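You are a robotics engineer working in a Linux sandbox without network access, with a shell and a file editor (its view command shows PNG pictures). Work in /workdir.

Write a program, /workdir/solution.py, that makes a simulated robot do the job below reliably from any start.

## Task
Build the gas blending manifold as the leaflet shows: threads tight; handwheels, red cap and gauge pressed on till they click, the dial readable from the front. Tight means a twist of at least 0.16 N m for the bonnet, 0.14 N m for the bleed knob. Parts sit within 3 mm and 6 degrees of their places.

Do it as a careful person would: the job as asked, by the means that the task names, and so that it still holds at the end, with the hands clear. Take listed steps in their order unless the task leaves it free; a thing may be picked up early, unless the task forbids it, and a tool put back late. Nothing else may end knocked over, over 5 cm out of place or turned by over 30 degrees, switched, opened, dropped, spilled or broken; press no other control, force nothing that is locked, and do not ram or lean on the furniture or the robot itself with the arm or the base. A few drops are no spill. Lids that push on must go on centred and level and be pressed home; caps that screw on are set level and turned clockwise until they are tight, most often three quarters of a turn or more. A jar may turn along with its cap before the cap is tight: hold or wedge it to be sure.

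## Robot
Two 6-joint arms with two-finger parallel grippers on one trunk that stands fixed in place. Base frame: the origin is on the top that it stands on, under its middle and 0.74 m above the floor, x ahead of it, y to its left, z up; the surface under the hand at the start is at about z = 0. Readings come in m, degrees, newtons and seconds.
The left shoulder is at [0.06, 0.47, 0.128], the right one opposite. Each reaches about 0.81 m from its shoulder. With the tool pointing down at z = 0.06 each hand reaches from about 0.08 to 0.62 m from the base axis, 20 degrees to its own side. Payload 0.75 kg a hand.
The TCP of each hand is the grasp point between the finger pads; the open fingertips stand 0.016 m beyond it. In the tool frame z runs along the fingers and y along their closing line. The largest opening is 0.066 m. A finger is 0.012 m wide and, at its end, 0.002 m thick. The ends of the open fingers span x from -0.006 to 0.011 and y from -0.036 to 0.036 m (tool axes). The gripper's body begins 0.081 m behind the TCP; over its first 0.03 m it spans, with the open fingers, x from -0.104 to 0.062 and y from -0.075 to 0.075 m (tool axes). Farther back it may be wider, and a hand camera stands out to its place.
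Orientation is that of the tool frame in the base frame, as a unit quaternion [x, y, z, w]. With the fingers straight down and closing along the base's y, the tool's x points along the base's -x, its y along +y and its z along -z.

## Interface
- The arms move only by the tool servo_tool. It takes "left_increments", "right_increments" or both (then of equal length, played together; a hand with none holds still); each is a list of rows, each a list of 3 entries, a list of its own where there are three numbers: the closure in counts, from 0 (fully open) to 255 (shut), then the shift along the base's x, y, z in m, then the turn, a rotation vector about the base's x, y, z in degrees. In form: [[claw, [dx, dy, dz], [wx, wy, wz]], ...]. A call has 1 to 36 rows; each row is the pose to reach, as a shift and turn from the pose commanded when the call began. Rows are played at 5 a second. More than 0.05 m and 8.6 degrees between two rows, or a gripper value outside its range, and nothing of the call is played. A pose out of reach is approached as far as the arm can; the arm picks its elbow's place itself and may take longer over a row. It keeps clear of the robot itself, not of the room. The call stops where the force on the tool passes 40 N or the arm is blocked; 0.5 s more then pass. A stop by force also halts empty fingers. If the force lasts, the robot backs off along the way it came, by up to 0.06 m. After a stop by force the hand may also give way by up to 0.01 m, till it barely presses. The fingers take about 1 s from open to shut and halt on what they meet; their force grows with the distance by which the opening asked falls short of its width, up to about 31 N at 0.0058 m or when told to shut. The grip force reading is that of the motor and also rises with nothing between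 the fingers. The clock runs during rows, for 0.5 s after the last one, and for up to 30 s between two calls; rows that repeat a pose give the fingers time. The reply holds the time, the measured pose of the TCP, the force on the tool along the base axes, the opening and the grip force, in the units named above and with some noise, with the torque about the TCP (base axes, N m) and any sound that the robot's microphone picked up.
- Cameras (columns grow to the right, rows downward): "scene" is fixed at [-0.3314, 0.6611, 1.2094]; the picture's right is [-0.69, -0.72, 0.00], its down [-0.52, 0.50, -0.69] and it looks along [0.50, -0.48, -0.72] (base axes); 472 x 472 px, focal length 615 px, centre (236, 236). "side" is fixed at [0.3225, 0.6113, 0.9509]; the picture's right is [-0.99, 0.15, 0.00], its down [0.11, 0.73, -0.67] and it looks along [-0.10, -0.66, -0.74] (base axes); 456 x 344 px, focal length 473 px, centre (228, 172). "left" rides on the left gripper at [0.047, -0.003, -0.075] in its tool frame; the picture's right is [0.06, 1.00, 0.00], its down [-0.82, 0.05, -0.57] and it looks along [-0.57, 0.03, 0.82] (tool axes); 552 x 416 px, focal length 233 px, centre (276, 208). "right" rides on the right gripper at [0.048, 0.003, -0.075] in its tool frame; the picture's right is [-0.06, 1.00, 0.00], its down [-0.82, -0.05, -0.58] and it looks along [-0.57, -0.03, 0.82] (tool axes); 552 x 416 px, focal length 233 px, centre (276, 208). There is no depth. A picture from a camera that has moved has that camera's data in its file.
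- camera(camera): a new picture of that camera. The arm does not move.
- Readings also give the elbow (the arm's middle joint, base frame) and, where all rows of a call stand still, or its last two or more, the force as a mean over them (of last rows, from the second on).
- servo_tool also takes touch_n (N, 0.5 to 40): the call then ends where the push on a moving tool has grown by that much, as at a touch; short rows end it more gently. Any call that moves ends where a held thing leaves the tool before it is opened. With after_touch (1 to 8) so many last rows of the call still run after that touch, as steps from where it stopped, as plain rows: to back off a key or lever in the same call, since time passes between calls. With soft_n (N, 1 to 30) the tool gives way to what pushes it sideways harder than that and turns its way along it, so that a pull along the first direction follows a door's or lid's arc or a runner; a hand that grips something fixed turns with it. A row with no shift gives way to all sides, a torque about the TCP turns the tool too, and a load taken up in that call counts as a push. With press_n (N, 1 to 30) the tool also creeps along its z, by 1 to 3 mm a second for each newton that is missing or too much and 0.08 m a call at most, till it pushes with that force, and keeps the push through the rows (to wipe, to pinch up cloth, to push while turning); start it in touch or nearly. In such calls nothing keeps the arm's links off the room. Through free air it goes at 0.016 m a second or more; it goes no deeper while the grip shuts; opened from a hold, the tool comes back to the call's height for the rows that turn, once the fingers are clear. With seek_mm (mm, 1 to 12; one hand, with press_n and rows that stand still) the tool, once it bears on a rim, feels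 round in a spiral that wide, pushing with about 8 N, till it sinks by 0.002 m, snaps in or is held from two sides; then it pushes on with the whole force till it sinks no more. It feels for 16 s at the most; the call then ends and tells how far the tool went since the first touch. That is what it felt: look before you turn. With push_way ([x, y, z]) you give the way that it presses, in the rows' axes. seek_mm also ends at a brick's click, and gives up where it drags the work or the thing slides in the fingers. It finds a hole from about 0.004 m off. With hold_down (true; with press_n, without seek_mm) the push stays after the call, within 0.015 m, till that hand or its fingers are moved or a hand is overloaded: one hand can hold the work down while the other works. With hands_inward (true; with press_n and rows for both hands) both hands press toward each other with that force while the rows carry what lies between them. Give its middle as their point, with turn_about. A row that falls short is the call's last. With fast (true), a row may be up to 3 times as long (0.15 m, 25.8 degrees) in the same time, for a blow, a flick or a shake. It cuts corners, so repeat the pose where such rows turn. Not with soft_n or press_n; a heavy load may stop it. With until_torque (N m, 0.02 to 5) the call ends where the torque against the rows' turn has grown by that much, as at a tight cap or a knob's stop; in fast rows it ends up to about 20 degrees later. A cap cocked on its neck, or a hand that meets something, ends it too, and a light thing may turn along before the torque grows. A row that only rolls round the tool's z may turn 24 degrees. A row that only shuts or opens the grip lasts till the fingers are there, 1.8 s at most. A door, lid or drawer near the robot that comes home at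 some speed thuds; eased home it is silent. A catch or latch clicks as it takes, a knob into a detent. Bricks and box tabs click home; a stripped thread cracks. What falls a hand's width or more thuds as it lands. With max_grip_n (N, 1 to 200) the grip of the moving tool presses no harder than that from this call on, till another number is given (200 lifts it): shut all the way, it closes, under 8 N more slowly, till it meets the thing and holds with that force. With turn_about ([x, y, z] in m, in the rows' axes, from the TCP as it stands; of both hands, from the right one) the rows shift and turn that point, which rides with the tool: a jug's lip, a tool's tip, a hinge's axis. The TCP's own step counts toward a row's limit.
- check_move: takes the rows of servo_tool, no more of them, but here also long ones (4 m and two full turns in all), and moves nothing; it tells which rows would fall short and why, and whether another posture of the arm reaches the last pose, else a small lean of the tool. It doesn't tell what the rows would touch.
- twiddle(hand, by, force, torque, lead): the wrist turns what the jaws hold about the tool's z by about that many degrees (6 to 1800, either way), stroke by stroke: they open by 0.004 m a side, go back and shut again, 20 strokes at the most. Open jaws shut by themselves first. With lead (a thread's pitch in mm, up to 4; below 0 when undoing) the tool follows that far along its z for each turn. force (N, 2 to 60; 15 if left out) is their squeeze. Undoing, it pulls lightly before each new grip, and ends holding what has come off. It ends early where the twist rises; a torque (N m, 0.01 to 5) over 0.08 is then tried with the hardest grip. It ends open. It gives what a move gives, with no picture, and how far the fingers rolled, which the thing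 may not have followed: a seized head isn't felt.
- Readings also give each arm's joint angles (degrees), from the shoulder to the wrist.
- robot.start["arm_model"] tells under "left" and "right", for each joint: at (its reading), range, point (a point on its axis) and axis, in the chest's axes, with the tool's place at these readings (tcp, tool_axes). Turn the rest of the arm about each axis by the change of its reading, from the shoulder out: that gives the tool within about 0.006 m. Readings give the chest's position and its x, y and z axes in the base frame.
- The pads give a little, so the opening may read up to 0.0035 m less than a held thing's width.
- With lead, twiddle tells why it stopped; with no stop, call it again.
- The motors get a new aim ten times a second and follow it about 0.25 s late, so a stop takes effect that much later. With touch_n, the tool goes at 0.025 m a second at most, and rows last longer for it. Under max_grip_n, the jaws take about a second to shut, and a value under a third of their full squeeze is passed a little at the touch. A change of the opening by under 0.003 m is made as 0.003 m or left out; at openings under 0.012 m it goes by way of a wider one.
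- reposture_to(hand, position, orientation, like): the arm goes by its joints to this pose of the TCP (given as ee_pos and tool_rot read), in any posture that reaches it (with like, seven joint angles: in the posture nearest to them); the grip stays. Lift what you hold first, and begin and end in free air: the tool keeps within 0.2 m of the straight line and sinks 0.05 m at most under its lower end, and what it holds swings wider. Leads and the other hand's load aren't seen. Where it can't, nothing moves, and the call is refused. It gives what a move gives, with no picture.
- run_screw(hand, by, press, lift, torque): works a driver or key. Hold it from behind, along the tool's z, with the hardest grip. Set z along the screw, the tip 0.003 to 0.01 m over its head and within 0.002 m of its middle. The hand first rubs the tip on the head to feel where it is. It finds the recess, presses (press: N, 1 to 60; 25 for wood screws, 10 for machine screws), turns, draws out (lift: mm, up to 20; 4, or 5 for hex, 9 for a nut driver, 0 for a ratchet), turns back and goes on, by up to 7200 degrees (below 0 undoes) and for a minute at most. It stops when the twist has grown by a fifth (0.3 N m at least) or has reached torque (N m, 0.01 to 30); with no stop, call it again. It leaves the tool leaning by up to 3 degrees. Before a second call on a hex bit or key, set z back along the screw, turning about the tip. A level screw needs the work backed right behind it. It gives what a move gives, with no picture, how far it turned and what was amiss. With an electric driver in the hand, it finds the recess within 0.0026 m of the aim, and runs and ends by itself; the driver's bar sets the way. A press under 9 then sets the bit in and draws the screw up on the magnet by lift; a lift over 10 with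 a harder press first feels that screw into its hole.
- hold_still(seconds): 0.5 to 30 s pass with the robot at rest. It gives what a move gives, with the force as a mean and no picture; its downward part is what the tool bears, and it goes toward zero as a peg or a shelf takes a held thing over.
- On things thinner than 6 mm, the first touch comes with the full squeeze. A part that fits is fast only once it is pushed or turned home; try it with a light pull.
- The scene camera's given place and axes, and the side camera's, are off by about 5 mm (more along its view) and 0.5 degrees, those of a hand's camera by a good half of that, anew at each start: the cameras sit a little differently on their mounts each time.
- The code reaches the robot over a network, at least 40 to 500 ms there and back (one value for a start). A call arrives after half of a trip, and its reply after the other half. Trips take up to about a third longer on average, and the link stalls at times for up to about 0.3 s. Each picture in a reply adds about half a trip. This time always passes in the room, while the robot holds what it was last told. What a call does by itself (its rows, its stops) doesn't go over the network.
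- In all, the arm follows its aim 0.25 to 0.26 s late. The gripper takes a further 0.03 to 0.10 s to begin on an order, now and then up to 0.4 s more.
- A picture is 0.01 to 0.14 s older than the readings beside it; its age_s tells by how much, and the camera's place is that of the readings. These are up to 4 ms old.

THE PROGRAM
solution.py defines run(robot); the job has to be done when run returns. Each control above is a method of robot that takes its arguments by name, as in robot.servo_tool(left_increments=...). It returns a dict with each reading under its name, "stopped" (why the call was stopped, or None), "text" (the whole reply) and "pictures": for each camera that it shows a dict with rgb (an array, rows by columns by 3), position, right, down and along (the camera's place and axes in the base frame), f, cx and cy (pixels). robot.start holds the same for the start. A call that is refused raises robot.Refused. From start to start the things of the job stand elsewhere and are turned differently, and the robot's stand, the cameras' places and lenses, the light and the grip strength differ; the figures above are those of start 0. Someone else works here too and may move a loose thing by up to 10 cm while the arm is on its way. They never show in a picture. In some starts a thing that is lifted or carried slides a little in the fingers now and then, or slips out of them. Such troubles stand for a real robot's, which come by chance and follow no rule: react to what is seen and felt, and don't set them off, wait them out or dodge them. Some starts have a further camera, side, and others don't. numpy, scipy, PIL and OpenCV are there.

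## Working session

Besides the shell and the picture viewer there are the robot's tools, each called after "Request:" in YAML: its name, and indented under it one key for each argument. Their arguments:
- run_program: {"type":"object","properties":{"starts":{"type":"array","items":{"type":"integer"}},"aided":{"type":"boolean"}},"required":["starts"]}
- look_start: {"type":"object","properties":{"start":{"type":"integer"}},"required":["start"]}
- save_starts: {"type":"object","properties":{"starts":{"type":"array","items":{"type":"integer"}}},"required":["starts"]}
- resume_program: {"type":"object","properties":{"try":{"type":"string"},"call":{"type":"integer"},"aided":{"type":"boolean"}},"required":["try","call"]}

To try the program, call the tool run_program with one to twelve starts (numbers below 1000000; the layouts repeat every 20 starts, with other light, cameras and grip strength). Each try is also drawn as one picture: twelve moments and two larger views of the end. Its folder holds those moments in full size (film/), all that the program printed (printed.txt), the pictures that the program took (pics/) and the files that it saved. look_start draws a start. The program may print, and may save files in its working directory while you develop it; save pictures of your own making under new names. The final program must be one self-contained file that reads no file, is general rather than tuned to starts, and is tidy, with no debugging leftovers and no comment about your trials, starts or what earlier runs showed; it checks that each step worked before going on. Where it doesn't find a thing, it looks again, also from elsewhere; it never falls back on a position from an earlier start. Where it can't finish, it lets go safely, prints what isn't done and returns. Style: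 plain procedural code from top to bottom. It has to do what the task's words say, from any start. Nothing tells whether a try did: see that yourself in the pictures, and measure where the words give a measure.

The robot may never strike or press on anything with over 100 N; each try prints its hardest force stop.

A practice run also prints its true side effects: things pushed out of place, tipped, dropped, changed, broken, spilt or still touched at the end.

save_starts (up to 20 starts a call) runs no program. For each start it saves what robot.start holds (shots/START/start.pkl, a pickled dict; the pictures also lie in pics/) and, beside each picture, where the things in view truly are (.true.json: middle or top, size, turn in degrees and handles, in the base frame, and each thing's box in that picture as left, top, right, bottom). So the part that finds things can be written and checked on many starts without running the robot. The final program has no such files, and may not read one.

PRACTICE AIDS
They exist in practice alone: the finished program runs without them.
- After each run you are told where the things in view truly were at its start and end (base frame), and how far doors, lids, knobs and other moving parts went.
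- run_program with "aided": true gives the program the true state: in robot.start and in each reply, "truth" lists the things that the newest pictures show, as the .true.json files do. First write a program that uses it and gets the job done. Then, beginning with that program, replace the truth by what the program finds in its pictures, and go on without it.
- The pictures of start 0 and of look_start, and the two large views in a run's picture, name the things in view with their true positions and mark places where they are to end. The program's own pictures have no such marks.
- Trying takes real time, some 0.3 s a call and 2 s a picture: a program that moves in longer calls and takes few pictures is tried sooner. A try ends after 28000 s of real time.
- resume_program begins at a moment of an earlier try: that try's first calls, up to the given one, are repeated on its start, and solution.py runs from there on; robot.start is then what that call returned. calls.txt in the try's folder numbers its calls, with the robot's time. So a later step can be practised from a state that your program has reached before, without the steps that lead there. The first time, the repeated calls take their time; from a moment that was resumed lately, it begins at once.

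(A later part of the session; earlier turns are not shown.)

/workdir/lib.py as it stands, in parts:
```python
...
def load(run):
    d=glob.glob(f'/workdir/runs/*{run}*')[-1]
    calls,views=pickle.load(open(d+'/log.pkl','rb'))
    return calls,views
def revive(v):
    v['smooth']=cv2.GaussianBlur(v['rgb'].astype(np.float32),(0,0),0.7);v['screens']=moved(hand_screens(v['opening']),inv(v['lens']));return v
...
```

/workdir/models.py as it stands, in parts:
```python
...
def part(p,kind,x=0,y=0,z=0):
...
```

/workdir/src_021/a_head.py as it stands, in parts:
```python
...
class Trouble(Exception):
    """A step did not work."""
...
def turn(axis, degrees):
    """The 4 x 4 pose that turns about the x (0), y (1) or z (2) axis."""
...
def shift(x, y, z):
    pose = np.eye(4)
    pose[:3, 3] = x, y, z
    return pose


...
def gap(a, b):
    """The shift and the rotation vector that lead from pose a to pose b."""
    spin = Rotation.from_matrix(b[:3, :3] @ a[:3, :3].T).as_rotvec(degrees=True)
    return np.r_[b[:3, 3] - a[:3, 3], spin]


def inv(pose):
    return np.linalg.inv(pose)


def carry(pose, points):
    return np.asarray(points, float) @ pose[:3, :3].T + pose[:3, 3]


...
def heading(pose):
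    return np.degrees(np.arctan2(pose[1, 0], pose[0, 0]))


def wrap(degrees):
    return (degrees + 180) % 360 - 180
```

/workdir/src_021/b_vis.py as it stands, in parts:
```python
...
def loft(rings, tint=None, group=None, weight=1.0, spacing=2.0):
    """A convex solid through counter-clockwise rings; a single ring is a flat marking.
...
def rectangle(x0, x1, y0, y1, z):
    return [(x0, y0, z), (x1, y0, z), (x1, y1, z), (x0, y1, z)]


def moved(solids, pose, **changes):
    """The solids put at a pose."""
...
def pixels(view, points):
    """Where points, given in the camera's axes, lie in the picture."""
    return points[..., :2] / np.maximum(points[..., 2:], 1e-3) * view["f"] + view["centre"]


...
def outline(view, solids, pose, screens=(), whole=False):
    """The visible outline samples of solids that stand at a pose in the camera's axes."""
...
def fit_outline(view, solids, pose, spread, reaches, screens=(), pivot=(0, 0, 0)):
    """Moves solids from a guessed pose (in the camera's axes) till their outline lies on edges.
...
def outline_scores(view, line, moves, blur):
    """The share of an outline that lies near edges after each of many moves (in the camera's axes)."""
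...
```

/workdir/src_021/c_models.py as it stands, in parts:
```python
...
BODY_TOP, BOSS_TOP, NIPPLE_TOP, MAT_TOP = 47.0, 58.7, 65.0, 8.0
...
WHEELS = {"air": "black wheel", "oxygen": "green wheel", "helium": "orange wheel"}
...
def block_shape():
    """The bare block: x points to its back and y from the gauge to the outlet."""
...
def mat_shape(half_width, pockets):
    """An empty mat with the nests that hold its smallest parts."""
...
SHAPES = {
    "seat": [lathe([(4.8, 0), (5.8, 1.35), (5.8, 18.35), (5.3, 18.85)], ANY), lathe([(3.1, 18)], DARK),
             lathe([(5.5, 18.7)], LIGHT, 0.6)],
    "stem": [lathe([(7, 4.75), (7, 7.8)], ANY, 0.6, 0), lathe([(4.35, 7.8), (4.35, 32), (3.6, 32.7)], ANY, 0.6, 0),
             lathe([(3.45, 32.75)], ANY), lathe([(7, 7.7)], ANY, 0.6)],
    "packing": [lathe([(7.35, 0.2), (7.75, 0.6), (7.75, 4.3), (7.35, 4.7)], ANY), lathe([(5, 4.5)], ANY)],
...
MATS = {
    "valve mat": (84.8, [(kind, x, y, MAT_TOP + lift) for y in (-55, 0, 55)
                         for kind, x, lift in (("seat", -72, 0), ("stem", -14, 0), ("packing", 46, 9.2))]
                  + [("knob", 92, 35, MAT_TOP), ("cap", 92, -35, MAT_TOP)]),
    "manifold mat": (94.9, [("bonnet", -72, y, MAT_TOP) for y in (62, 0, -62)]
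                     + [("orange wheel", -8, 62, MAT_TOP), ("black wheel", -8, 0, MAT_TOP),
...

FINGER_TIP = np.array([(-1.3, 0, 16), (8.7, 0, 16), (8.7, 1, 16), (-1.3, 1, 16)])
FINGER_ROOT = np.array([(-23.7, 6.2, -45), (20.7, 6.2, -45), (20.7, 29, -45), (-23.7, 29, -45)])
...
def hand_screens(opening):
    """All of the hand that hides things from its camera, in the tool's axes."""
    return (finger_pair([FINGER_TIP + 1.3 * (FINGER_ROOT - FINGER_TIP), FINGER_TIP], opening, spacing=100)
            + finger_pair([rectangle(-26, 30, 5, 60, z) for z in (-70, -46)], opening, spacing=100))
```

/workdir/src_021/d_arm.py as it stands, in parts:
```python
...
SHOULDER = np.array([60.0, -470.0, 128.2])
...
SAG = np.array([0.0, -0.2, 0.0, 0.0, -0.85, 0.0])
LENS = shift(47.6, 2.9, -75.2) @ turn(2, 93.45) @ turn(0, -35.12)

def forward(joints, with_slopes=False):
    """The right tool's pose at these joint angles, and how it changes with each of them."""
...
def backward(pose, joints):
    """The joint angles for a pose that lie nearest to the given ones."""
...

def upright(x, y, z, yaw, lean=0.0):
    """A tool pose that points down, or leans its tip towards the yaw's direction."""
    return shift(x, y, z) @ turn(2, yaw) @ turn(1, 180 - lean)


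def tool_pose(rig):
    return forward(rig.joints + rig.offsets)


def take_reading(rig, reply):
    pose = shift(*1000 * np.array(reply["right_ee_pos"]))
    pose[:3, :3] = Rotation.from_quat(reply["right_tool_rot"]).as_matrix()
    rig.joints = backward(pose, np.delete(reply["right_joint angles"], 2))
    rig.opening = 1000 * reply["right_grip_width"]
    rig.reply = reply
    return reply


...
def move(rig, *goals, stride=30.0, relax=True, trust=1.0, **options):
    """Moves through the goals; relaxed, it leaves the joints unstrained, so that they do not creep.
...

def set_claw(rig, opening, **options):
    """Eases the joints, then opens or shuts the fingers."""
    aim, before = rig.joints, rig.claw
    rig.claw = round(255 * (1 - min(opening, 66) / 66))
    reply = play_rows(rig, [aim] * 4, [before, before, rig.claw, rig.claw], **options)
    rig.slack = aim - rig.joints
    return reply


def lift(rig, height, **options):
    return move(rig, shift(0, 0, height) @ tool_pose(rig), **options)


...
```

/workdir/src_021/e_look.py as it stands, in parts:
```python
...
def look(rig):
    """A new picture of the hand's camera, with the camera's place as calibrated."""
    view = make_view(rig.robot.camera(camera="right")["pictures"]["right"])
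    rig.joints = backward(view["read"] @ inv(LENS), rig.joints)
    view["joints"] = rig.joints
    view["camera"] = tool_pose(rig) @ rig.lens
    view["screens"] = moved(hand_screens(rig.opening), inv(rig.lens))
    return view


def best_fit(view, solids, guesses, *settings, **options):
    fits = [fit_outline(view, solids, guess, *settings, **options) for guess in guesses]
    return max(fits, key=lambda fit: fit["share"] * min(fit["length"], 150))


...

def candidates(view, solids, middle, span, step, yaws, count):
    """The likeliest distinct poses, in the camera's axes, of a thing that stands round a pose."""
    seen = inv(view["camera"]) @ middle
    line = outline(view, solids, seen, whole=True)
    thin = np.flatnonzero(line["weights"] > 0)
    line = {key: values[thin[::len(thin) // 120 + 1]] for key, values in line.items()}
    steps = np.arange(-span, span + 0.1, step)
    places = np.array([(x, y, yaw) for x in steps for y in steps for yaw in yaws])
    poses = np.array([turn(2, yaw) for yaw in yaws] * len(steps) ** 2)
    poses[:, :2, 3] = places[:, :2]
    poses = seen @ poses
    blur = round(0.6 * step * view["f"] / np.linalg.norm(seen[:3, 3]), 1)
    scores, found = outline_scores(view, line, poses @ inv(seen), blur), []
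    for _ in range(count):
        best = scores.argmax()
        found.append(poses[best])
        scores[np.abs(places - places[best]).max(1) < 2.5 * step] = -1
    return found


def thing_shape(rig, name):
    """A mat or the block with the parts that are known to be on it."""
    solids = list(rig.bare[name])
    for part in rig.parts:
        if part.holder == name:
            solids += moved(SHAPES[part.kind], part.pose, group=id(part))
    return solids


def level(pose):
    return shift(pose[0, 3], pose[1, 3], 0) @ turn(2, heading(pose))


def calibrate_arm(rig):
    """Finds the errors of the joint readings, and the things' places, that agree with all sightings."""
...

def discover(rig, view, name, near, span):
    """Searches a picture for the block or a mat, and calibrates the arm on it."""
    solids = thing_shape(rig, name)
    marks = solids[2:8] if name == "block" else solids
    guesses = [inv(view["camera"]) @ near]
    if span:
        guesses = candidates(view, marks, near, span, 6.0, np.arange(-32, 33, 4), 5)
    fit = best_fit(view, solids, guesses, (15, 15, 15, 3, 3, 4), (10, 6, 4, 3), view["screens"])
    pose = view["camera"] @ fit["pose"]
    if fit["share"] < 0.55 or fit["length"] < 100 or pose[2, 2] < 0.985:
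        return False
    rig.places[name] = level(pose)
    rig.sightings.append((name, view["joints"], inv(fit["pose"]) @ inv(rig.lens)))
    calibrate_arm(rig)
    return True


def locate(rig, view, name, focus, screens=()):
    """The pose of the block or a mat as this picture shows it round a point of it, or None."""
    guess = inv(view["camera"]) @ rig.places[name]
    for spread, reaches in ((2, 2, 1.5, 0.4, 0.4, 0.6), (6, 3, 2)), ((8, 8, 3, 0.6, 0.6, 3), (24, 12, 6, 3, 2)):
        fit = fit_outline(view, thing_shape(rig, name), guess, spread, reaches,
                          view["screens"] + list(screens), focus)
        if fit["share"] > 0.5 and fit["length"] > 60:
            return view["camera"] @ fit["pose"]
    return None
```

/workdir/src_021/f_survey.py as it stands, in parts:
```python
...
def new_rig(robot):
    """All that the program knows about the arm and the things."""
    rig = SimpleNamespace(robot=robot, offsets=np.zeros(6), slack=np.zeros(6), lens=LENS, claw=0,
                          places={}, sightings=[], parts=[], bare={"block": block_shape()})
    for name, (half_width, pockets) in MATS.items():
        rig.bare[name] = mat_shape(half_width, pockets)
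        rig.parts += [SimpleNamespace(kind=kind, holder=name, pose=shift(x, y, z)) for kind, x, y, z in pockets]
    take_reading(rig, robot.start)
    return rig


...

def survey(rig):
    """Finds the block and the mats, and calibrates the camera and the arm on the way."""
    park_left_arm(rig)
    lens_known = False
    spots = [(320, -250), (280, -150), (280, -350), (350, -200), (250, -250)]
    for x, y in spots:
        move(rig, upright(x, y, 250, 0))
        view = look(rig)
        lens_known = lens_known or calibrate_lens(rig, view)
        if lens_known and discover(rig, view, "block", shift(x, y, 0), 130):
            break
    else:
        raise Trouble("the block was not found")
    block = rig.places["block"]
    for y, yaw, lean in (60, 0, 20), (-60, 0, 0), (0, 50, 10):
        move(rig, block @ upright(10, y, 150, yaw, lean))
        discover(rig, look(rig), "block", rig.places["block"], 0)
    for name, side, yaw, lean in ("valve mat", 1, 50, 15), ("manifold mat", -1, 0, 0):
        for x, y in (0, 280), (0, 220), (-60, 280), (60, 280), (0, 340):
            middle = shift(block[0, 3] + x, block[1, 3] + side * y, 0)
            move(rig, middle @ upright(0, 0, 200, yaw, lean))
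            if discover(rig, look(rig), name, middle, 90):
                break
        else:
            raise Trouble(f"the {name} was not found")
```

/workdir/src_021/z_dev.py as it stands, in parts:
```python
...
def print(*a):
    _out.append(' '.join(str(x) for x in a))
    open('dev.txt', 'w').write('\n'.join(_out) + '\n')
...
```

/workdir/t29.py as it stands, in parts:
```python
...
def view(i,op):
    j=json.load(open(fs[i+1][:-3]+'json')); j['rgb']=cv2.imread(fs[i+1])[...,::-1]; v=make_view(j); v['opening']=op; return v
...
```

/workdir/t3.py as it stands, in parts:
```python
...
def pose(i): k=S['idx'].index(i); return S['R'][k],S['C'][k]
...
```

```bash
cd /workdir && python - <<'E'
import re
s=open('src/d_arm.py').read()
s=s.replace('''LENS = shift''','''RANGES = np.array([(-170, 170), (-100, 68), (24, 172), (-150, 150), (14, 122), (-165, 165)])
LENS = shift''')
s=s.replace('''def upright(x, y, z''','''def bearing(pose):
    """The direction in which a pose lies from the shoulder."""
    return np.degrees(np.arctan2(pose[1, 3] - SHOULDER[1], pose[0, 3] - SHOULDER[0]))


def posture(pose):
    """The joint angles for a pose, or None where they would come near a limit."""
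    if np.linalg.norm(carry(pose, (0, 0, -200)) - SHOULDER) > 602:
        return None
    roll = wrap(bearing(pose) - heading(pose @ turn(2, 90)) + 90)
    try:
        joints = backward(pose, np.array([bearing(pose), 0, 90, 0, 80, roll]))
    except Trouble:
        return None
    return joints if (joints > RANGES[:, 0]).all() and (joints < RANGES[:, 1]).all() else None


def upright(x, y, z''')
s=s.replace('''    rig.reply = reply
''','''    rig.clicked = rig.clicked or "snap" in reply.get("text", "")
    rig.reply = reply
''')
s=s.replace('''def set_claw(''','''def travel(rig, *goals):
    """Moves to distant poses, and turns the wrist the way that its joints allow."""
    joints = posture(goals[0])
    if joints is None:
        raise Trouble("a pose is out of reach")
    halfway = forward((rig.joints + joints) / 2)
    halfway[:3, 3] = (tool_pose(rig) + goals[0])[:3, 3] / 2
    return move(rig, halfway, *goals)


def claw_counts(opening):
    return round(255 * (1 - min(opening, 66) / 66))


def set_claw(''')
s=s.replace("rig.claw = round(255 * (1 - min(opening, 66) / 66))","rig.claw = claw_counts(opening)")
open('src/d_arm.py','w').write(s)
s=open('src/e_look.py').read()
s=s.replace('''    rig.joints = backward(view["read"] @ inv(LENS), rig.joints)
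    view["joints"] = rig.joints
''','''    tool = view["read"] @ inv(LENS)
    rig.biases.append((tool - forward(rig.joints))[:3, 3])
    view["joints"] = backward(shift(*-np.median(rig.biases, axis=0)) @ tool, rig.joints)
    rig.joints, rig.slack = view["joints"], rig.slack + rig.joints - view["joints"]
''')
open('src/e_look.py','w').write(s)
s=open('src/f_survey.py').read()
s=s.replace("claw=0,\n                          places={}, sightings=[]","claw=0,\n                          clicked=False, biases=[], places={}, sightings=[]")
open('src/f_survey.py','w').write(s)
E
cat > t31.py <<'E'
from lib import *
for p in [(412,80,20,57,30),(412,80,125,57,30),(420,115,20,57,30),(420,115,125,57,30),(366,100,125,62,30),(366,-10,10,56,0),(366,-10,125,56,0),(320,-250,60,0,0),(320,-250,60,135,0),(320,-250,60,-75,0),(320,-250,60,-90,0),(320,-150,66,-35,30),(320,-200,66,30,30),(320,-330,66,30,30),(320,-330,66,30,45),(320,-330,66,-20,45),(248,-597,20,0,0),(386,-535,20,90,0),(320,-250,66,150,-45)]:
    T=upright(*p)@shift(0,0,-16); print(p,posture(T),np.linalg.norm(carry(T,(0,0,-200))-SHOULDER).round())
print(forward(np.array([0,0,90,0,80,0.])), heading(forward(np.array([0,0,90,0,80,0.]))@turn(2,90)))
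E
python t31.py
```

```text
(412, 80, 20, 57, 30) [57.46 46.05 60.63 -0.33 43.31  0.64] 551.0
(412, 80, 125, 57, 30) [57.46 41.9  47.98 -0.26 60.12  0.53] 575.0
(420, 115, 20, 57, 30) [58.65 55.72 42.04 -1.04 52.25  2.07] 584.0
(420, 115, 125, 57, 30) None 607.0
(366, 100, 125, 62, 30) [61.73 40.07 51.29  0.16 58.64 -0.32] 569.0
(366, -10, 10, 56, 0) [56.37 46.69 55.69  0.   77.62  0.37] 561.0
(366, -10, 125, 56, 0) [56.37 45.45 35.9  -0.   98.65  0.37] 592.0
(320, -250, 60, 0, 0) [ 40.24   3.74 115.74  -0.    60.52  40.24] 371.0
(320, -250, 60, 135, 0) [ 40.24   3.74 115.74   0.    60.52 -94.76] 371.0
(320, -250, 60, -75, 0) [ 40.24   3.74 115.74  -0.    60.52 115.24] 371.0
(320, -250, 60, -90, 0) [ 40.24   3.74 115.74  -0.    60.52 130.24] 371.0
(320, -150, 66, -35, 30) [ 65.82  18.76  99.03 -31.23  71.29 113.45] 437.0
(320, -200, 66, 30, 30) [ 52.38  -5.26 131.98 -24.5   27.33  41.67] 300.0
(320, -330, 66, 30, 30) [ 27.32 -21.78 147.7    3.27  24.14  -5.31] 225.0
(320, -330, 66, 30, 45) None 169.0
(320, -330, 66, -20, 45) [ 58.79  -8.4  144.18 -60.36  52.94 120.99] 242.0
(248, -597, 20, 0, 0) [-34.04 -11.01 142.34   0.    48.67 -34.04] 251.0
(386, -535, 20, 90, 0) [ -11.28    6.73  120.88    0.     52.39 -101.28] 349.0
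(320, -250, 66, 150, -45) [ 66.69   7.44 124.15 -50.28  65.93 -54.44] 335.0
[[  -0.98    0.      0.17  454.73]
 [   0.      1.      0.   -470.  ]
 [  -0.17    0.     -0.98  231.24]
 [   0.      0.      0.      1.  ]] 90.00000000000001
```

```bash
cd /workdir && python - <<'E'
s=open('src/e_look.py').read()
a=s.index('def candidates('); b=s.index('def thing_shape(')
s=s[:a]+'''def candidates(view, solids, middle, span, step, yaws, count):
    """The likeliest distinct poses (in the camera's axes) of a thing that stands round a pose, with scores."""
    seen = inv(view["camera"]) @ middle
    line = outline(view, solids, seen, whole=True)
    thin = np.flatnonzero(line["weights"] > 0)
    line = {key: values[thin[::len(thin) // 120 + 1]] for key, values in line.items()}
    steps = np.arange(-span, span + 0.1, step)
    places = np.array([(x, y, yaw) for x in steps for y in steps for yaw in yaws])
    poses = np.array([turn(2, yaw) for yaw in yaws] * len(steps) ** 2)
    poses[:, :2, 3] = places[:, :2]
    poses = seen @ poses
    blur = round(2.4 * step * view["f"] / np.linalg.norm(seen[:3, 3])) / 4
    scores, found = outline_scores(view, line, poses @ inv(seen), blur), []
    for _ in range(count):
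        best = scores.argmax()
        found.append((scores[best], poses[best]))
        scores[np.abs(places - places[best]).max(1) < 2.5 * step] = -1
    return found


'''+s[b:]
a=s.index('def discover(')
s=s[:a]+'''def discover(rig, view, name, near, span):
    """Searches a picture for the block or a mat round a pose, and gives its pose there or None."""
    solids = thing_shape(rig, name)
    marks = solids[2:8] if name == "block" else solids
    guesses = [inv(view["camera"]) @ near]
    if span:
        guesses += [pose for _, pose in candidates(view, marks, near, span, 6.0, np.arange(-32, 33, 4), 5)]
    fit = best_fit(view, solids, guesses, (15, 15, 15, 3, 3, 4), (10, 6, 4, 3), view["screens"] + view["load"])
    pose = view["camera"] @ fit["pose"]
    if fit["share"] < 0.55 or fit["length"] < 100 or pose[2, 2] < 0.985:
        return None
    rig.places[name] = level(pose)
    return pose


def locate(rig, view, name, focus, reaches):
    """The pose of the block or a mat as this picture shows it round a point of it, or None."""
    guess = inv(view["camera"]) @ rig.places[name]
    for settings in ((2, 2, 1.5, 0.4, 0.4, 0.6), reaches), ((8, 8, 3, 0.6, 0.6, 3), (24, 12, 6, 3, 2)):
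        fit = fit_outline(view, thing_shape(rig, name), guess, *settings, view["screens"] + view["load"], focus)
        if fit["share"] > 0.5 and fit["length"] > 60:
            pose = view["camera"] @ fit["pose"]
            note('sight', name, f"{fit['share']:.2f}/{fit['length']:.0f}", gap(rig.places[name] @ shift(*focus), pose @ shift(*focus))) #dev
            rig.places[name] = level(pose @ shift(*focus)) @ shift(-focus[0], -focus[1], 0)
            return pose
    note('NOT LOCATED', name, f"{fit['share']:.2f}/{fit['length']:.0f}") #dev
    return None


def dial_turn(view, pose):
    """How far the dial of a gauge (at a pose in the camera's axes) is turned, by its needle at zero."""
    needle = [(r, 0, 44.8) for r in np.arange(4, 16, 0.5)]
    tail = [(-r, side, 44.8) for r in range(4, 9) for side in (-0.6, 0, 0.6)]
    angles = np.arange(-180, 180)
    at = pixels(view, np.array([carry(pose @ turn(2, 135 + angle), needle + tail) for angle in angles]))
    light = cv2.remap(view["smooth"], at.astype(np.float32), None, cv2.INTER_LINEAR).mean(2)
    return angles[(light ** 3).mean(1).argmin()]


def fit_part(view, kind, guesses, spread, reaches=(4, 2, 2), screens=()):
    """Fits a part's outline from guessed poses in the base frame, and gives its pose and the share found."""
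    fit = best_fit(view, SHAPES[kind], inv(view["camera"]) @ np.array(guesses), spread, reaches,
                   view["screens"] + list(screens), (0, 0, GRIPS[kind][1]))
    pose = view["camera"] @ fit["pose"]
    note('  fit', kind, f"{fit['share']:.2f}/{fit['length']:.0f}", gap(np.eye(4), inv(guesses[0] @ shift(0, 0, GRIPS[kind][1])) @ pose @ shift(0, 0, GRIPS[kind][1])), dial_turn(view, fit["pose"]) if kind == 'gauge' else ''); view['fits'].append(view['fits'][[f['share'] for f in view['fits']].index(fit['share'])]) #dev
    if kind == "gauge":
        pose = pose @ turn(2, dial_turn(view, fit["pose"]))
    return pose, fit["share"] * (fit["length"] > 10)
'''
s=s.replace('''    view["screens"] = moved(hand_screens(rig.opening), inv(rig.lens))
    return view
''','''    view["screens"] = moved(hand_screens(rig.opening), inv(rig.lens))
    view["load"] = [s for part in rig.parts if part.holder == "hand"
                    for s in moved(SHAPES[part.kind], inv(rig.lens) @ part.pose, margin=1.5)]
    return view
''')
open('src/e_look.py','w').write(s)

s=open('src/f_survey.py').read()
a=s.index('def survey(')
s=s[:a]+'''def calibrate_on(rig, view, name, near, span):
    """Searches a picture for the block or a mat, and calibrates the arm on it."""
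    pose = discover(rig, view, name, near, span)
    if pose is not None:
        rig.sightings.append((name, view["joints"], inv(pose) @ view["camera"] @ inv(rig.lens)))
        calibrate_arm(rig)
    return pose is not None


'''+s[a:].replace('discover(','calibrate_on(')
open('src/f_survey.py','w').write(s)

s=open('src/c_models.py').read()
s=s.replace('''FINGER_TIP = ''','''# For each kind of part: the width and the height at which the fingers' ends grip it, and the tool's usual lean.
GRIPS = {"seat": (11.4, 11.5, 30), "stem": (8.6, 16.0, 30), "packing": (15.2, -2.5, 30), "bonnet": (26.8, 18.0, 0),
         "knob": (23.6, 12.5, 30), "cap": (15.0, 9.5, 30), "gauge": (49.4, 30.0, 0),
         **{wheel: (39.5, 6.0, 0) for wheel in WHEELS.values()}}

# For each kind of part, heights of its foot over the table: where it would first meet the block,
# where it may catch on a rim, where it is set down and where it ends.
HEIGHTS = {"seat": (58.7, 58.2, 50.5, 48.7), "stem": (67.7, 67.7, 63.2, 63.2), "packing": (96.2, 96.2, 75.0, 71.0),
           "bonnet": (96.2, 64.5, 51.8, 47.5), "knob": (58.7, 58.7, 54.4, 47.0), "cap": (65.0, 64.0, 53.0, 52.3),
           "gauge": (65.0, 64.0, 52.5, 52.0), **{wheel: (96.2, 96.0, 83.4, 82.0) for wheel in WHEELS.values()}}

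# For each kind of part, the tilts at which it can come to rest.
TILTS = {"seat": (0, 90, 180), "stem": (0, 96), "packing": (0,), "bonnet": (0, 90, 180), "knob": (0, 90, 180),
         "cap": (0, 93, 180), "gauge": (0, 56, 90, 180), **{wheel: (0, 180) for wheel in WHEELS.values()}}

FINGER_TIP = ''',1)
open('src/c_models.py','w').write(s)
E
git -C /workdir status >/dev/null 2>&1; rm src/g_hand.py
cat > src/g_plan.py <<'E'


# ---------------------------------------------------------------- choosing poses of the hand

CARRY_HEIGHT = 125.0


def obstacles(rig, spared=None):
    """Points all over the block, the nests and the parts that are not in the hand."""
    solids = [s for name in rig.places for s in moved(rig.bare[name], rig.places[name])]
    solids += [s for part in rig.parts if part.holder in rig.places and part is not spared
               for s in moved(SHAPES[part.kind], rig.places[part.holder] @ part.pose)]
    return np.vstack([s["points"] for s in solids if not s["flat"]])


def clearance(pose, opening, points):
    """How far the hand at a pose stays from the points."""
    hand = hand_screens(opening) + [loft([rectangle(-104, 62, -75, 75, z) for z in (-111, -81)], spacing=200)]
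    points = carry(inv(pose), points)
    return min((points @ s["normals"].T - s["offsets"]).max(1).min() for s in hand)


def choose(rig, options, opening, spared=None, rise=0.0):
    """Of (cost, tool pose) pairs, the cheapest pose that is clear and in reach, also when raised."""
    points, best, least = obstacles(rig, spared), None, np.inf
    for cost, pose in sorted(options, key=lambda option: option[0]):
        if cost < least and posture(pose) is not None and posture(shift(0, 0, rise) @ pose) is not None:
            cost += 30 * max(0.0, 2 - clearance(pose, opening, points))
            if cost < least:
                best, least = pose, cost
    if best is None:
        raise Trouble("no pose of the hand reaches there")
    note('  chose', round(least), 'yaw', round(heading(best @ turn(2, 90)) - 90), 'lean', round(np.degrees(np.arccos(-best[2, 2]))), 'room', round(clearance(best, opening, points), 1)) #dev
    return best


def rise_clear(rig):
    """Lifts the hand straight up till it, and what it holds, can pass over everything."""
    low = carry(tool_pose(rig), (0, 0, 16))[2] - (35 if rig.claw == 255 else 0)
    if low < CARRY_HEIGHT - 12:
        lift(rig, CARRY_HEIGHT - 10 - low, stride=15)


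def overlook(rig, spot, distance):
    """A picture of a spot from a distance, with the spot in the part that the fingers leave free."""
    back = shift(0.21 * distance - 47.6, 0, 75 - 0.98 * distance)
    ahead = bearing(shift(*spot))
    options = [(abs(yaw) + 3 * abs(lean), upright(*spot, ahead + yaw, lean) @ back)
               for yaw in (0, -40, 40, -80, 80) for lean in (-12, 0, 15, 30, 45)]
    goal = choose(rig, options, rig.opening)
    rise_clear(rig)
    travel(rig, shift(0, 0, max(0.0, CARRY_HEIGHT + 10 - goal[2, 3])) @ goal, goal)
    return look(rig)


def rediscover(rig, name):
    """Looks for the block or a mat round the place where it was last seen."""
    last = rig.places[name]
    for x, y in (0, 0), (-70, 0), (70, 0), (0, -90), (0, 90):
        near = shift(x, y, 0) @ last
        if discover(rig, overlook(rig, near[:3, 3], 330), name, near, 110) is not None:
            return
    raise Trouble(f"the {name} was not found")
E
cat > src/h_find.py <<'E'


# ---------------------------------------------------------------- finding a part that is not in its place

def resting(kind, tilt):
    """The pose of a part that rests at a tilt, with its middle over the origin."""
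    points = carry(turn(1, tilt), np.vstack([s["points"] for s in SHAPES[kind]]))
    return shift(-(points[:, 0].min() + points[:, 0].max()) / 2, 0, -points[:, 2].min()) @ turn(1, tilt)


def floor_height(rig, point):
    """The height of what lies under a point: the block, its plate, a mat or the table."""
    tops = [("block", 21, 161, BODY_TOP), ("block", 48, 167, 10.9)]
    for name, x, y, height in tops + [(name, 115, half_width, MAT_TOP) for name, (half_width, _) in MATS.items()]:
        if (np.abs(carry(inv(rig.places[name]), point)[:2]) < (x, y)).all():
            return height
    return 0.0


def spot_part(rig, view, part, middle, span, step, count):
    """Where a picture may show a part round a point, as (share, level pose, tilt), the likeliest first."""
    eye, taken = view["camera"][:3, 3], obstacles(rig, part)[::7]
    tiles = np.arange(-span, span, 20 * step) + min(span, 10 * step)
    guesses = []
    for tilt in TILTS[part.kind]:
        for yaw in range(0, 360, 15) if tilt % 180 else [0]:
            solids = moved(SHAPES[part.kind], turn(2, yaw) @ resting(part.kind, tilt))
            for x, y in [(x, y) for x in tiles for y in tiles]:
                centre = middle + (x, y, 0)
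                centre[2] = floor_height(rig, centre)
                for score, pose in candidates(view, solids, shift(*centre), min(span, 10 * step), step, [0], 2):
                    guesses.append((score, (view["camera"] @ pose)[:3, 3], yaw, tilt))
    found, tried = [], []
    for _, point, yaw, tilt in sorted(guesses, key=lambda guess: -guess[0]):
        point = eye + (point - eye) * (floor_height(rig, point) - eye[2]) / (point[2] - eye[2])
        solids = moved(SHAPES[part.kind], resting(part.kind, tilt))
        pose = shift(*point) @ turn(2, yaw)
        inner = carry(inv(pose), taken)
        if any(((inner @ s["normals"].T - s["offsets"]).max(1) < -2).any() for s in solids if not s["flat"]):
            continue
        if sum(np.linalg.norm(point - other) < 10 and tilt == lying for other, lying in tried) >= 4:
            continue
        tried.append((point, tilt))
        fit = fit_outline(view, solids, inv(view["camera"]) @ pose, (3, 3, 0.3, 0.3, 0.3, 8 if tilt % 180 else 0.1),
                          (4, 2, 2), view["screens"])
        found.append((fit["share"] * (fit["length"] > 20), view["camera"] @ fit["pose"], tilt))
        if len(found) == count:
            break
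    return sorted(found, key=lambda hit: -hit[0])
E
cat > t32.py <<'E'
from lib import *
import time
def note(*a): pass
for s in (0,2,3,5,7):
    calls,views=load(f'021_start{s}')
    cp=pickle.load(open(f'runs/021_start{s}/cp_survey.pkl','rb'))
    rig=SimpleNamespace(**cp); rig.bare={'block':block_shape(),**{n:mat_shape(*MATS[n]) for n in MATS}}
    for vi,name,idx in (4,'valve mat',(0,1,2,9,10)),(5,'manifold mat',(12,15,17)):
        v=revive(views[vi])
        for i in idx:
            p=rig.parts[i]; true=(rig.places[name]@p.pose)[:3,3]; t=time.time()
            F=spot_part(rig,v,p,rig.places[name][:3,3],90,3,40)
            d=[np.linalg.norm((f[1][:3,3]-true)[:2]) for f in F]
            good=[k for k in range(len(F)) if d[k]<12]
            print(s,p.kind,f'{time.time()-t:.1f}s','rank',good[:1],[(round(f[0],2),f[2],round(x)) for f,x in list(zip(F,d))[:5]])
E
python t32.py 2>&1 | sed 's/np.float64//g'
```

```text
0 seat 3.8s rank [] [((0.69), 180, 112), ((0.69), 0, 111), ((0.69), 180, 119), ((0.68), 180, 132), ((0.57), 180, 162)]
0 stem 3.8s rank [] [((0.48), 96, 142), ((0.37), 96, 133), ((0.36), 0, 107), ((0.35), 96, 133), ((0.34), 96, 116)]
0 packing 0.3s rank [] [((0.54), 0, 83), ((0.34), 0, 51), ((0.33), 0, 135), ((0.31), 0, 121), ((0.26), 0, 71)]
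0 knob 3.5s rank [0] [((0.79), 0, 2), ((0.69), 90, 1), ((0.66), 90, 2), ((0.64), 90, 1), ((0.63), 180, 7)]
0 cap 3.7s rank [0] [((0.94), 0, 3), ((0.94), 0, 3), ((0.67), 180, 2), ((0.64), 180, 2), ((0.52), 93, 2)]
0 bonnet 3.3s rank [] [((0.46), 90, 170), ((0.46), 90, 171), ((0.45), 180, 60), ((0.45), 90, 159), ((0.43), 90, 170)]
0 black wheel 0.3s rank [0] [((0.77), 0, 2), ((0.55), 180, 2), ((0.49), 180, 9), ((0.27), 180, 97), ((0.25), 0, 18)]
0 gauge 4.5s rank [0] [((0.88), 0, 2), ((0.45), 56, 13), ((0.45), 56, 13), ((0.44), 56, 15), ((0.41), 90, 105)]
2 seat 2.7s rank [] [((0.76), 180, 131), ((0.7), 180, 162), ((0.65), 180, 119), ((0.62), 0, 131), ((0.6), 180, 110)]
2 stem 2.4s rank [0] [((0.71), 0, 3), ((0.51), 96, 123), ((0.51), 0, 124), ((0.45), 0, 117), ((0.4), 96, 119)]
2 packing 0.1s rank [] [((0.58), 0, 81), ((0.39), 0, 132), ((0.38), 0, 119), ((0.37), 0, 51), ((0.35), 0, 72)]
2 knob 2.9s rank [0] [((0.8), 0, 2), ((0.69), 90, 1), ((0.68), 90, 1), ((0.66), 90, 2), ((0.59), 90, 3)]
2 cap 4.0s rank [0] [((0.92), 0, 3), ((0.92), 0, 3), ((0.61), 180, 3), ((0.61), 180, 3), ((0.53), 93, 2)]
2 bonnet 4.5s rank [0] [((0.85), 0, 3), ((0.83), 180, 3), ((0.56), 90, 165), ((0.54), 90, 169), ((0.48), 90, 169)]
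2 black wheel 0.3s rank [0] [((0.82), 0, 3), ((0.63), 180, 3), ((0.48), 180, 8), ((0.34), 0, 10), ((0.23), 0, 80)]
2 gauge 6.4s rank [0] [((0.92), 0, 4), ((0.46), 56, 22), ((0.46), 56, 17), ((0.44), 56, 22), ((0.43), 56, 16)]
3 seat 3.7s rank [] [((0.74), 180, 131), ((0.72), 180, 162), ((0.7), 180, 111), ((0.69), 180, 118), ((0.62), 0, 131)]
3 stem 3.5s rank [] [((0.51), 0, 61), ((0.5), 96, 141), ((0.44), 96, 114), ((0.43), 0, 83), ((0.41), 96, 127)]
3 packing 0.2s rank [] [((0.6), 0, 82), ((0.5), 0, 129), ((0.35), 0, 120), ((0.34), 0, 50), ((0.34), 0, 74)]
3 knob 3.9s rank [0] [((0.83), 0, 1), ((0.72), 90, 0), ((0.7), 90, 0), ((0.6), 180, 5), ((0.58), 90, 1)]
3 cap 4.2s rank [0] [((0.97), 0, 1), ((0.97), 0, 1), ((0.69), 180, 2), ((0.69), 180, 2), ((0.53), 93, 1)]
3 bonnet 4.1s rank [0] [((0.89), 0, 1), ((0.62), 90, 161), ((0.52), 90, 159), ((0.5), 90, 169), ((0.5), 90, 157)]
3 black wheel 0.4s rank [0] [((0.79), 0, 1), ((0.71), 0, 62), ((0.57), 180, 1), ((0.51), 180, 63), ((0.43), 180, 10)]
3 gauge 5.6s rank [0] [((0.92), 0, 1), ((0.5), 56, 13), ((0.49), 56, 13), ((0.48), 56, 17), ((0.45), 56, 15)]
5 seat 3.9s rank [] [((0.71), 180, 131), ((0.66), 180, 111), ((0.6), 0, 111), ((0.6), 0, 131), ((0.57), 0, 162)]
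5 stem 3.7s rank [] [((0.58), 0, 120), ((0.41), 96, 133), ((0.39), 0, 107), ((0.39), 96, 132), ((0.39), 0, 126)]
5 packing 0.3s rank [] [((0.62), 0, 163), ((0.53), 0, 83), ((0.38), 0, 133), ((0.36), 0, 120), ((0.34), 0, 71)]
5 knob 3.7s rank [0] [((0.8), 0, 2), ((0.67), 90, 0), ((0.65), 90, 1), ((0.63), 90, 2), ((0.63), 180, 6)]
5 cap 5.3s rank [0] [((0.97), 0, 2), ((0.65), 180, 2), ((0.61), 180, 2), ((0.5), 93, 2), ((0.49), 93, 2)]
5 bonnet 6.5s rank [] [((0.52), 90, 17), ((0.49), 90, 169), ((0.47), 180, 60), ((0.46), 90, 18), ((0.44), 90, 168)]
5 black wheel 0.7s rank [0] [((0.78), 0, 1), ((0.55), 180, 1), ((0.41), 180, 9), ((0.33), 180, 96), ((0.33), 0, 16)]
5 gauge 6.9s rank [0] [((0.93), 0, 1), ((0.48), 56, 12), ((0.48), 56, 12), ((0.41), 56, 21), ((0.4), 56, 12)]
7 seat 3.6s rank [] [((0.76), 180, 162), ((0.74), 180, 131), ((0.68), 180, 111), ((0.67), 180, 119), ((0.62), 0, 131)]
7 stem 3.8s rank [] [((0.48), 96, 141), ((0.47), 0, 61), ((0.42), 0, 107), ((0.42), 96, 132), ((0.4), 96, 132)]
7 packing 0.2s rank [] [((0.56), 0, 82), ((0.53), 0, 129), ((0.39), 0, 51), ((0.3), 0, 120), ((0.3), 0, 70)]
7 knob 4.8s rank [0] [((0.82), 0, 1), ((0.67), 90, 0), ((0.67), 90, 1), ((0.67), 180, 6), ((0.59), 90, 2)]
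7 cap 7.2s rank [0] [((0.97), 0, 2), ((0.97), 0, 2), ((0.66), 180, 2), ((0.65), 180, 2), ((0.48), 93, 2)]
7 bonnet 6.6s rank [] [((0.56), 90, 62), ((0.52), 180, 60), ((0.51), 90, 169), ((0.5), 90, 17), ((0.48), 180, 88)]
7 black wheel 0.4s rank [0] [((0.79), 0, 2), ((0.55), 180, 2), ((0.48), 180, 9), ((0.38), 180, 96), ((0.36), 0, 17)]
7 gauge 9.1s rank [0] [((0.94), 0, 2), ((0.51), 56, 13), ((0.51), 56, 13), ((0.5), 56, 14), ((0.48), 56, 17)]
```

```bash
cd /workdir && grep -h -B1 "^checkpoint bonnet" /dev/null; for s in 0 2 3 5 7; do grep -h "tighten" runs/021_start$s/dev.txt | awk '{print $4,$7}' | tr '\n' ' ' | cut -c1-400; echo; done; sed -n '/===== bonnet 48/,/checkpoint/p' runs/021_start7/dev.txt | tail -24 | cut -c1-200; grep -h -A8 "turned 2[01]" runs/019_start4/dev.txt runs/020*/dev.txt | cut -c1-170 | tail -30
```

```text
1072.0 0.02] 1072.1 0.2] 1072.4 0.32] 1075.3 -0.11] 1075.3 0.07] 1075.3 0.26] 1076.1 0.31] 1069.8 -0.11] 1070.0 0.11] 1070.0 0.3] 

1067.4 -0.06] 1067.7 0.16] 1067.8 0.3] 1075.9 -0.03] 1076.2 0.14] 1076.4 0.34] 1069.2 -0.11] 1069.2 0.03] 1069.4 0.21] 1070.9 0.24] 1071.5 0.25] 1072.8 0.39] 

1069.4 -0.13] 1069.4 0.01] 1069.5 0.18] 1070.5 0.25] 1071.6 0.3] 1073.1 -0.09] 1073.3 0.06] 1073.3 0.2] 1074.0 0.3] 1066.3 -0.04] 1066.6 0.12] 1066.8 0.25] 1068.6 0.23] 1069.2 0.25] 1070.5 0.32] 

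1067.3 -0.03] 1067.3 0.11] 1068.0 0.22] 1069.2 0.27] 1070.4 0.24] 1071.7 0.29] 1071.2 -0.05] 1071.2 0.12] 1071.2 0.25] 1072.3 0.28] 

1071.6 -0.02] 1071.7 0.11] 1072.1 0.26] 1073.2 0.32] 1073.3 -0.06] 1073.3 0.16] 1073.3 0.26] 1074.2 0.27] 1075.5 0.3] 1069.8 -0.05] 1069.9 0.13] 1069.9 0.28] 

[315 v64]   down [-0.09 -0.2  74.43] [1.2, 1.0, 2.6] 
[316 v64]   down [-0.13 -0.   72.33] [0.4, 1.5, 3.0] 
[317 v64]   down [ 0.08 -0.25 69.24] [0.6, 0.9, 3.2] 
[318 v64]   down [ 0.24  0.07 66.94] [0.8, 0.4, 2.7] 
[319 v64]   down [-0.92  0.41 64.64] [0.7, 1.6, 2.3] 
[320 v64]   down [-0.54  0.55 62.63] [1.1, 1.0, 2.5] 
[321 v64]   down [ 0.39  0.28 60.04] [0.9, 0.5, 3.0] 
[322 v64]   down [-0.04  0.33 57.34] [1.1, 0.4, 2.6] 
[323 v64]   down [-0.22  0.1  54.74] [0.0, 1.5, 3.1] 
[324 v64]   down [-0.33  0.42 51.54] [0.5, 2.1, 3.6] 
[325 v64]   down [-0.3   0.48 51.45] [1.8, 2.5, 13.3] 
[326 v64]   turned 209 [-0.76  2.05 50.59] [-0.8, -1.6, -1.0] [0.03, -0.41, 0.09] 25.2 
[330 v64]   turned 419 [-0.29  1.45 49.29] [-4.8, -4.5, 0.4] [0.11, -0.06, 0.04] 25.2 
[334 v64]   turned 628 [-0.94  1.32 48.85] [-1.0, -1.6, 0.0] [0.06, -0.11, 0.1] 25.2 
[338 v64]   turned 838 [-0.84  2.22 48.41] [0.7, -0.3, -0.3] [-0.21, 0.23, 0.03] 25.2 
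[342 v64]   turned 1048 [-0.97  2.33 47.27] [-4.1, -3.5, 0.1] [0.28, -0.23, 0.02] 25.2 
[346 v64]   turned 1072 [-0.32  0.43 46.99] [-1.4, -1.1, 0.0] [0.15, -0.14, -0.24] 25.2 stopped in row 5 (right hand): the torque grew by the amount asked; the commanded pose is now the measured one
[347 v64]   tighten 1071.6 [0.11, -0.03, -0.02] 
[348 v64]   tighten 1071.7 [0.15, -0.06, 0.11] 
[349 v64]   tighten 1072.1 [0.21, -0.09, 0.26] 
[350 v64]   tighten 1073.2 [0.22, -0.12, 0.32] 
[353 v65] sight block 0.83/362 [ 0.11 -0.72  0.21 -0.05 -0.52 -0.07]
[353 v65]   fit bonnet 0.74/79 [-0.08 -0.09  0.12  0.54 -0.62  0.  ]
checkpoint bonnet48 call 354
```

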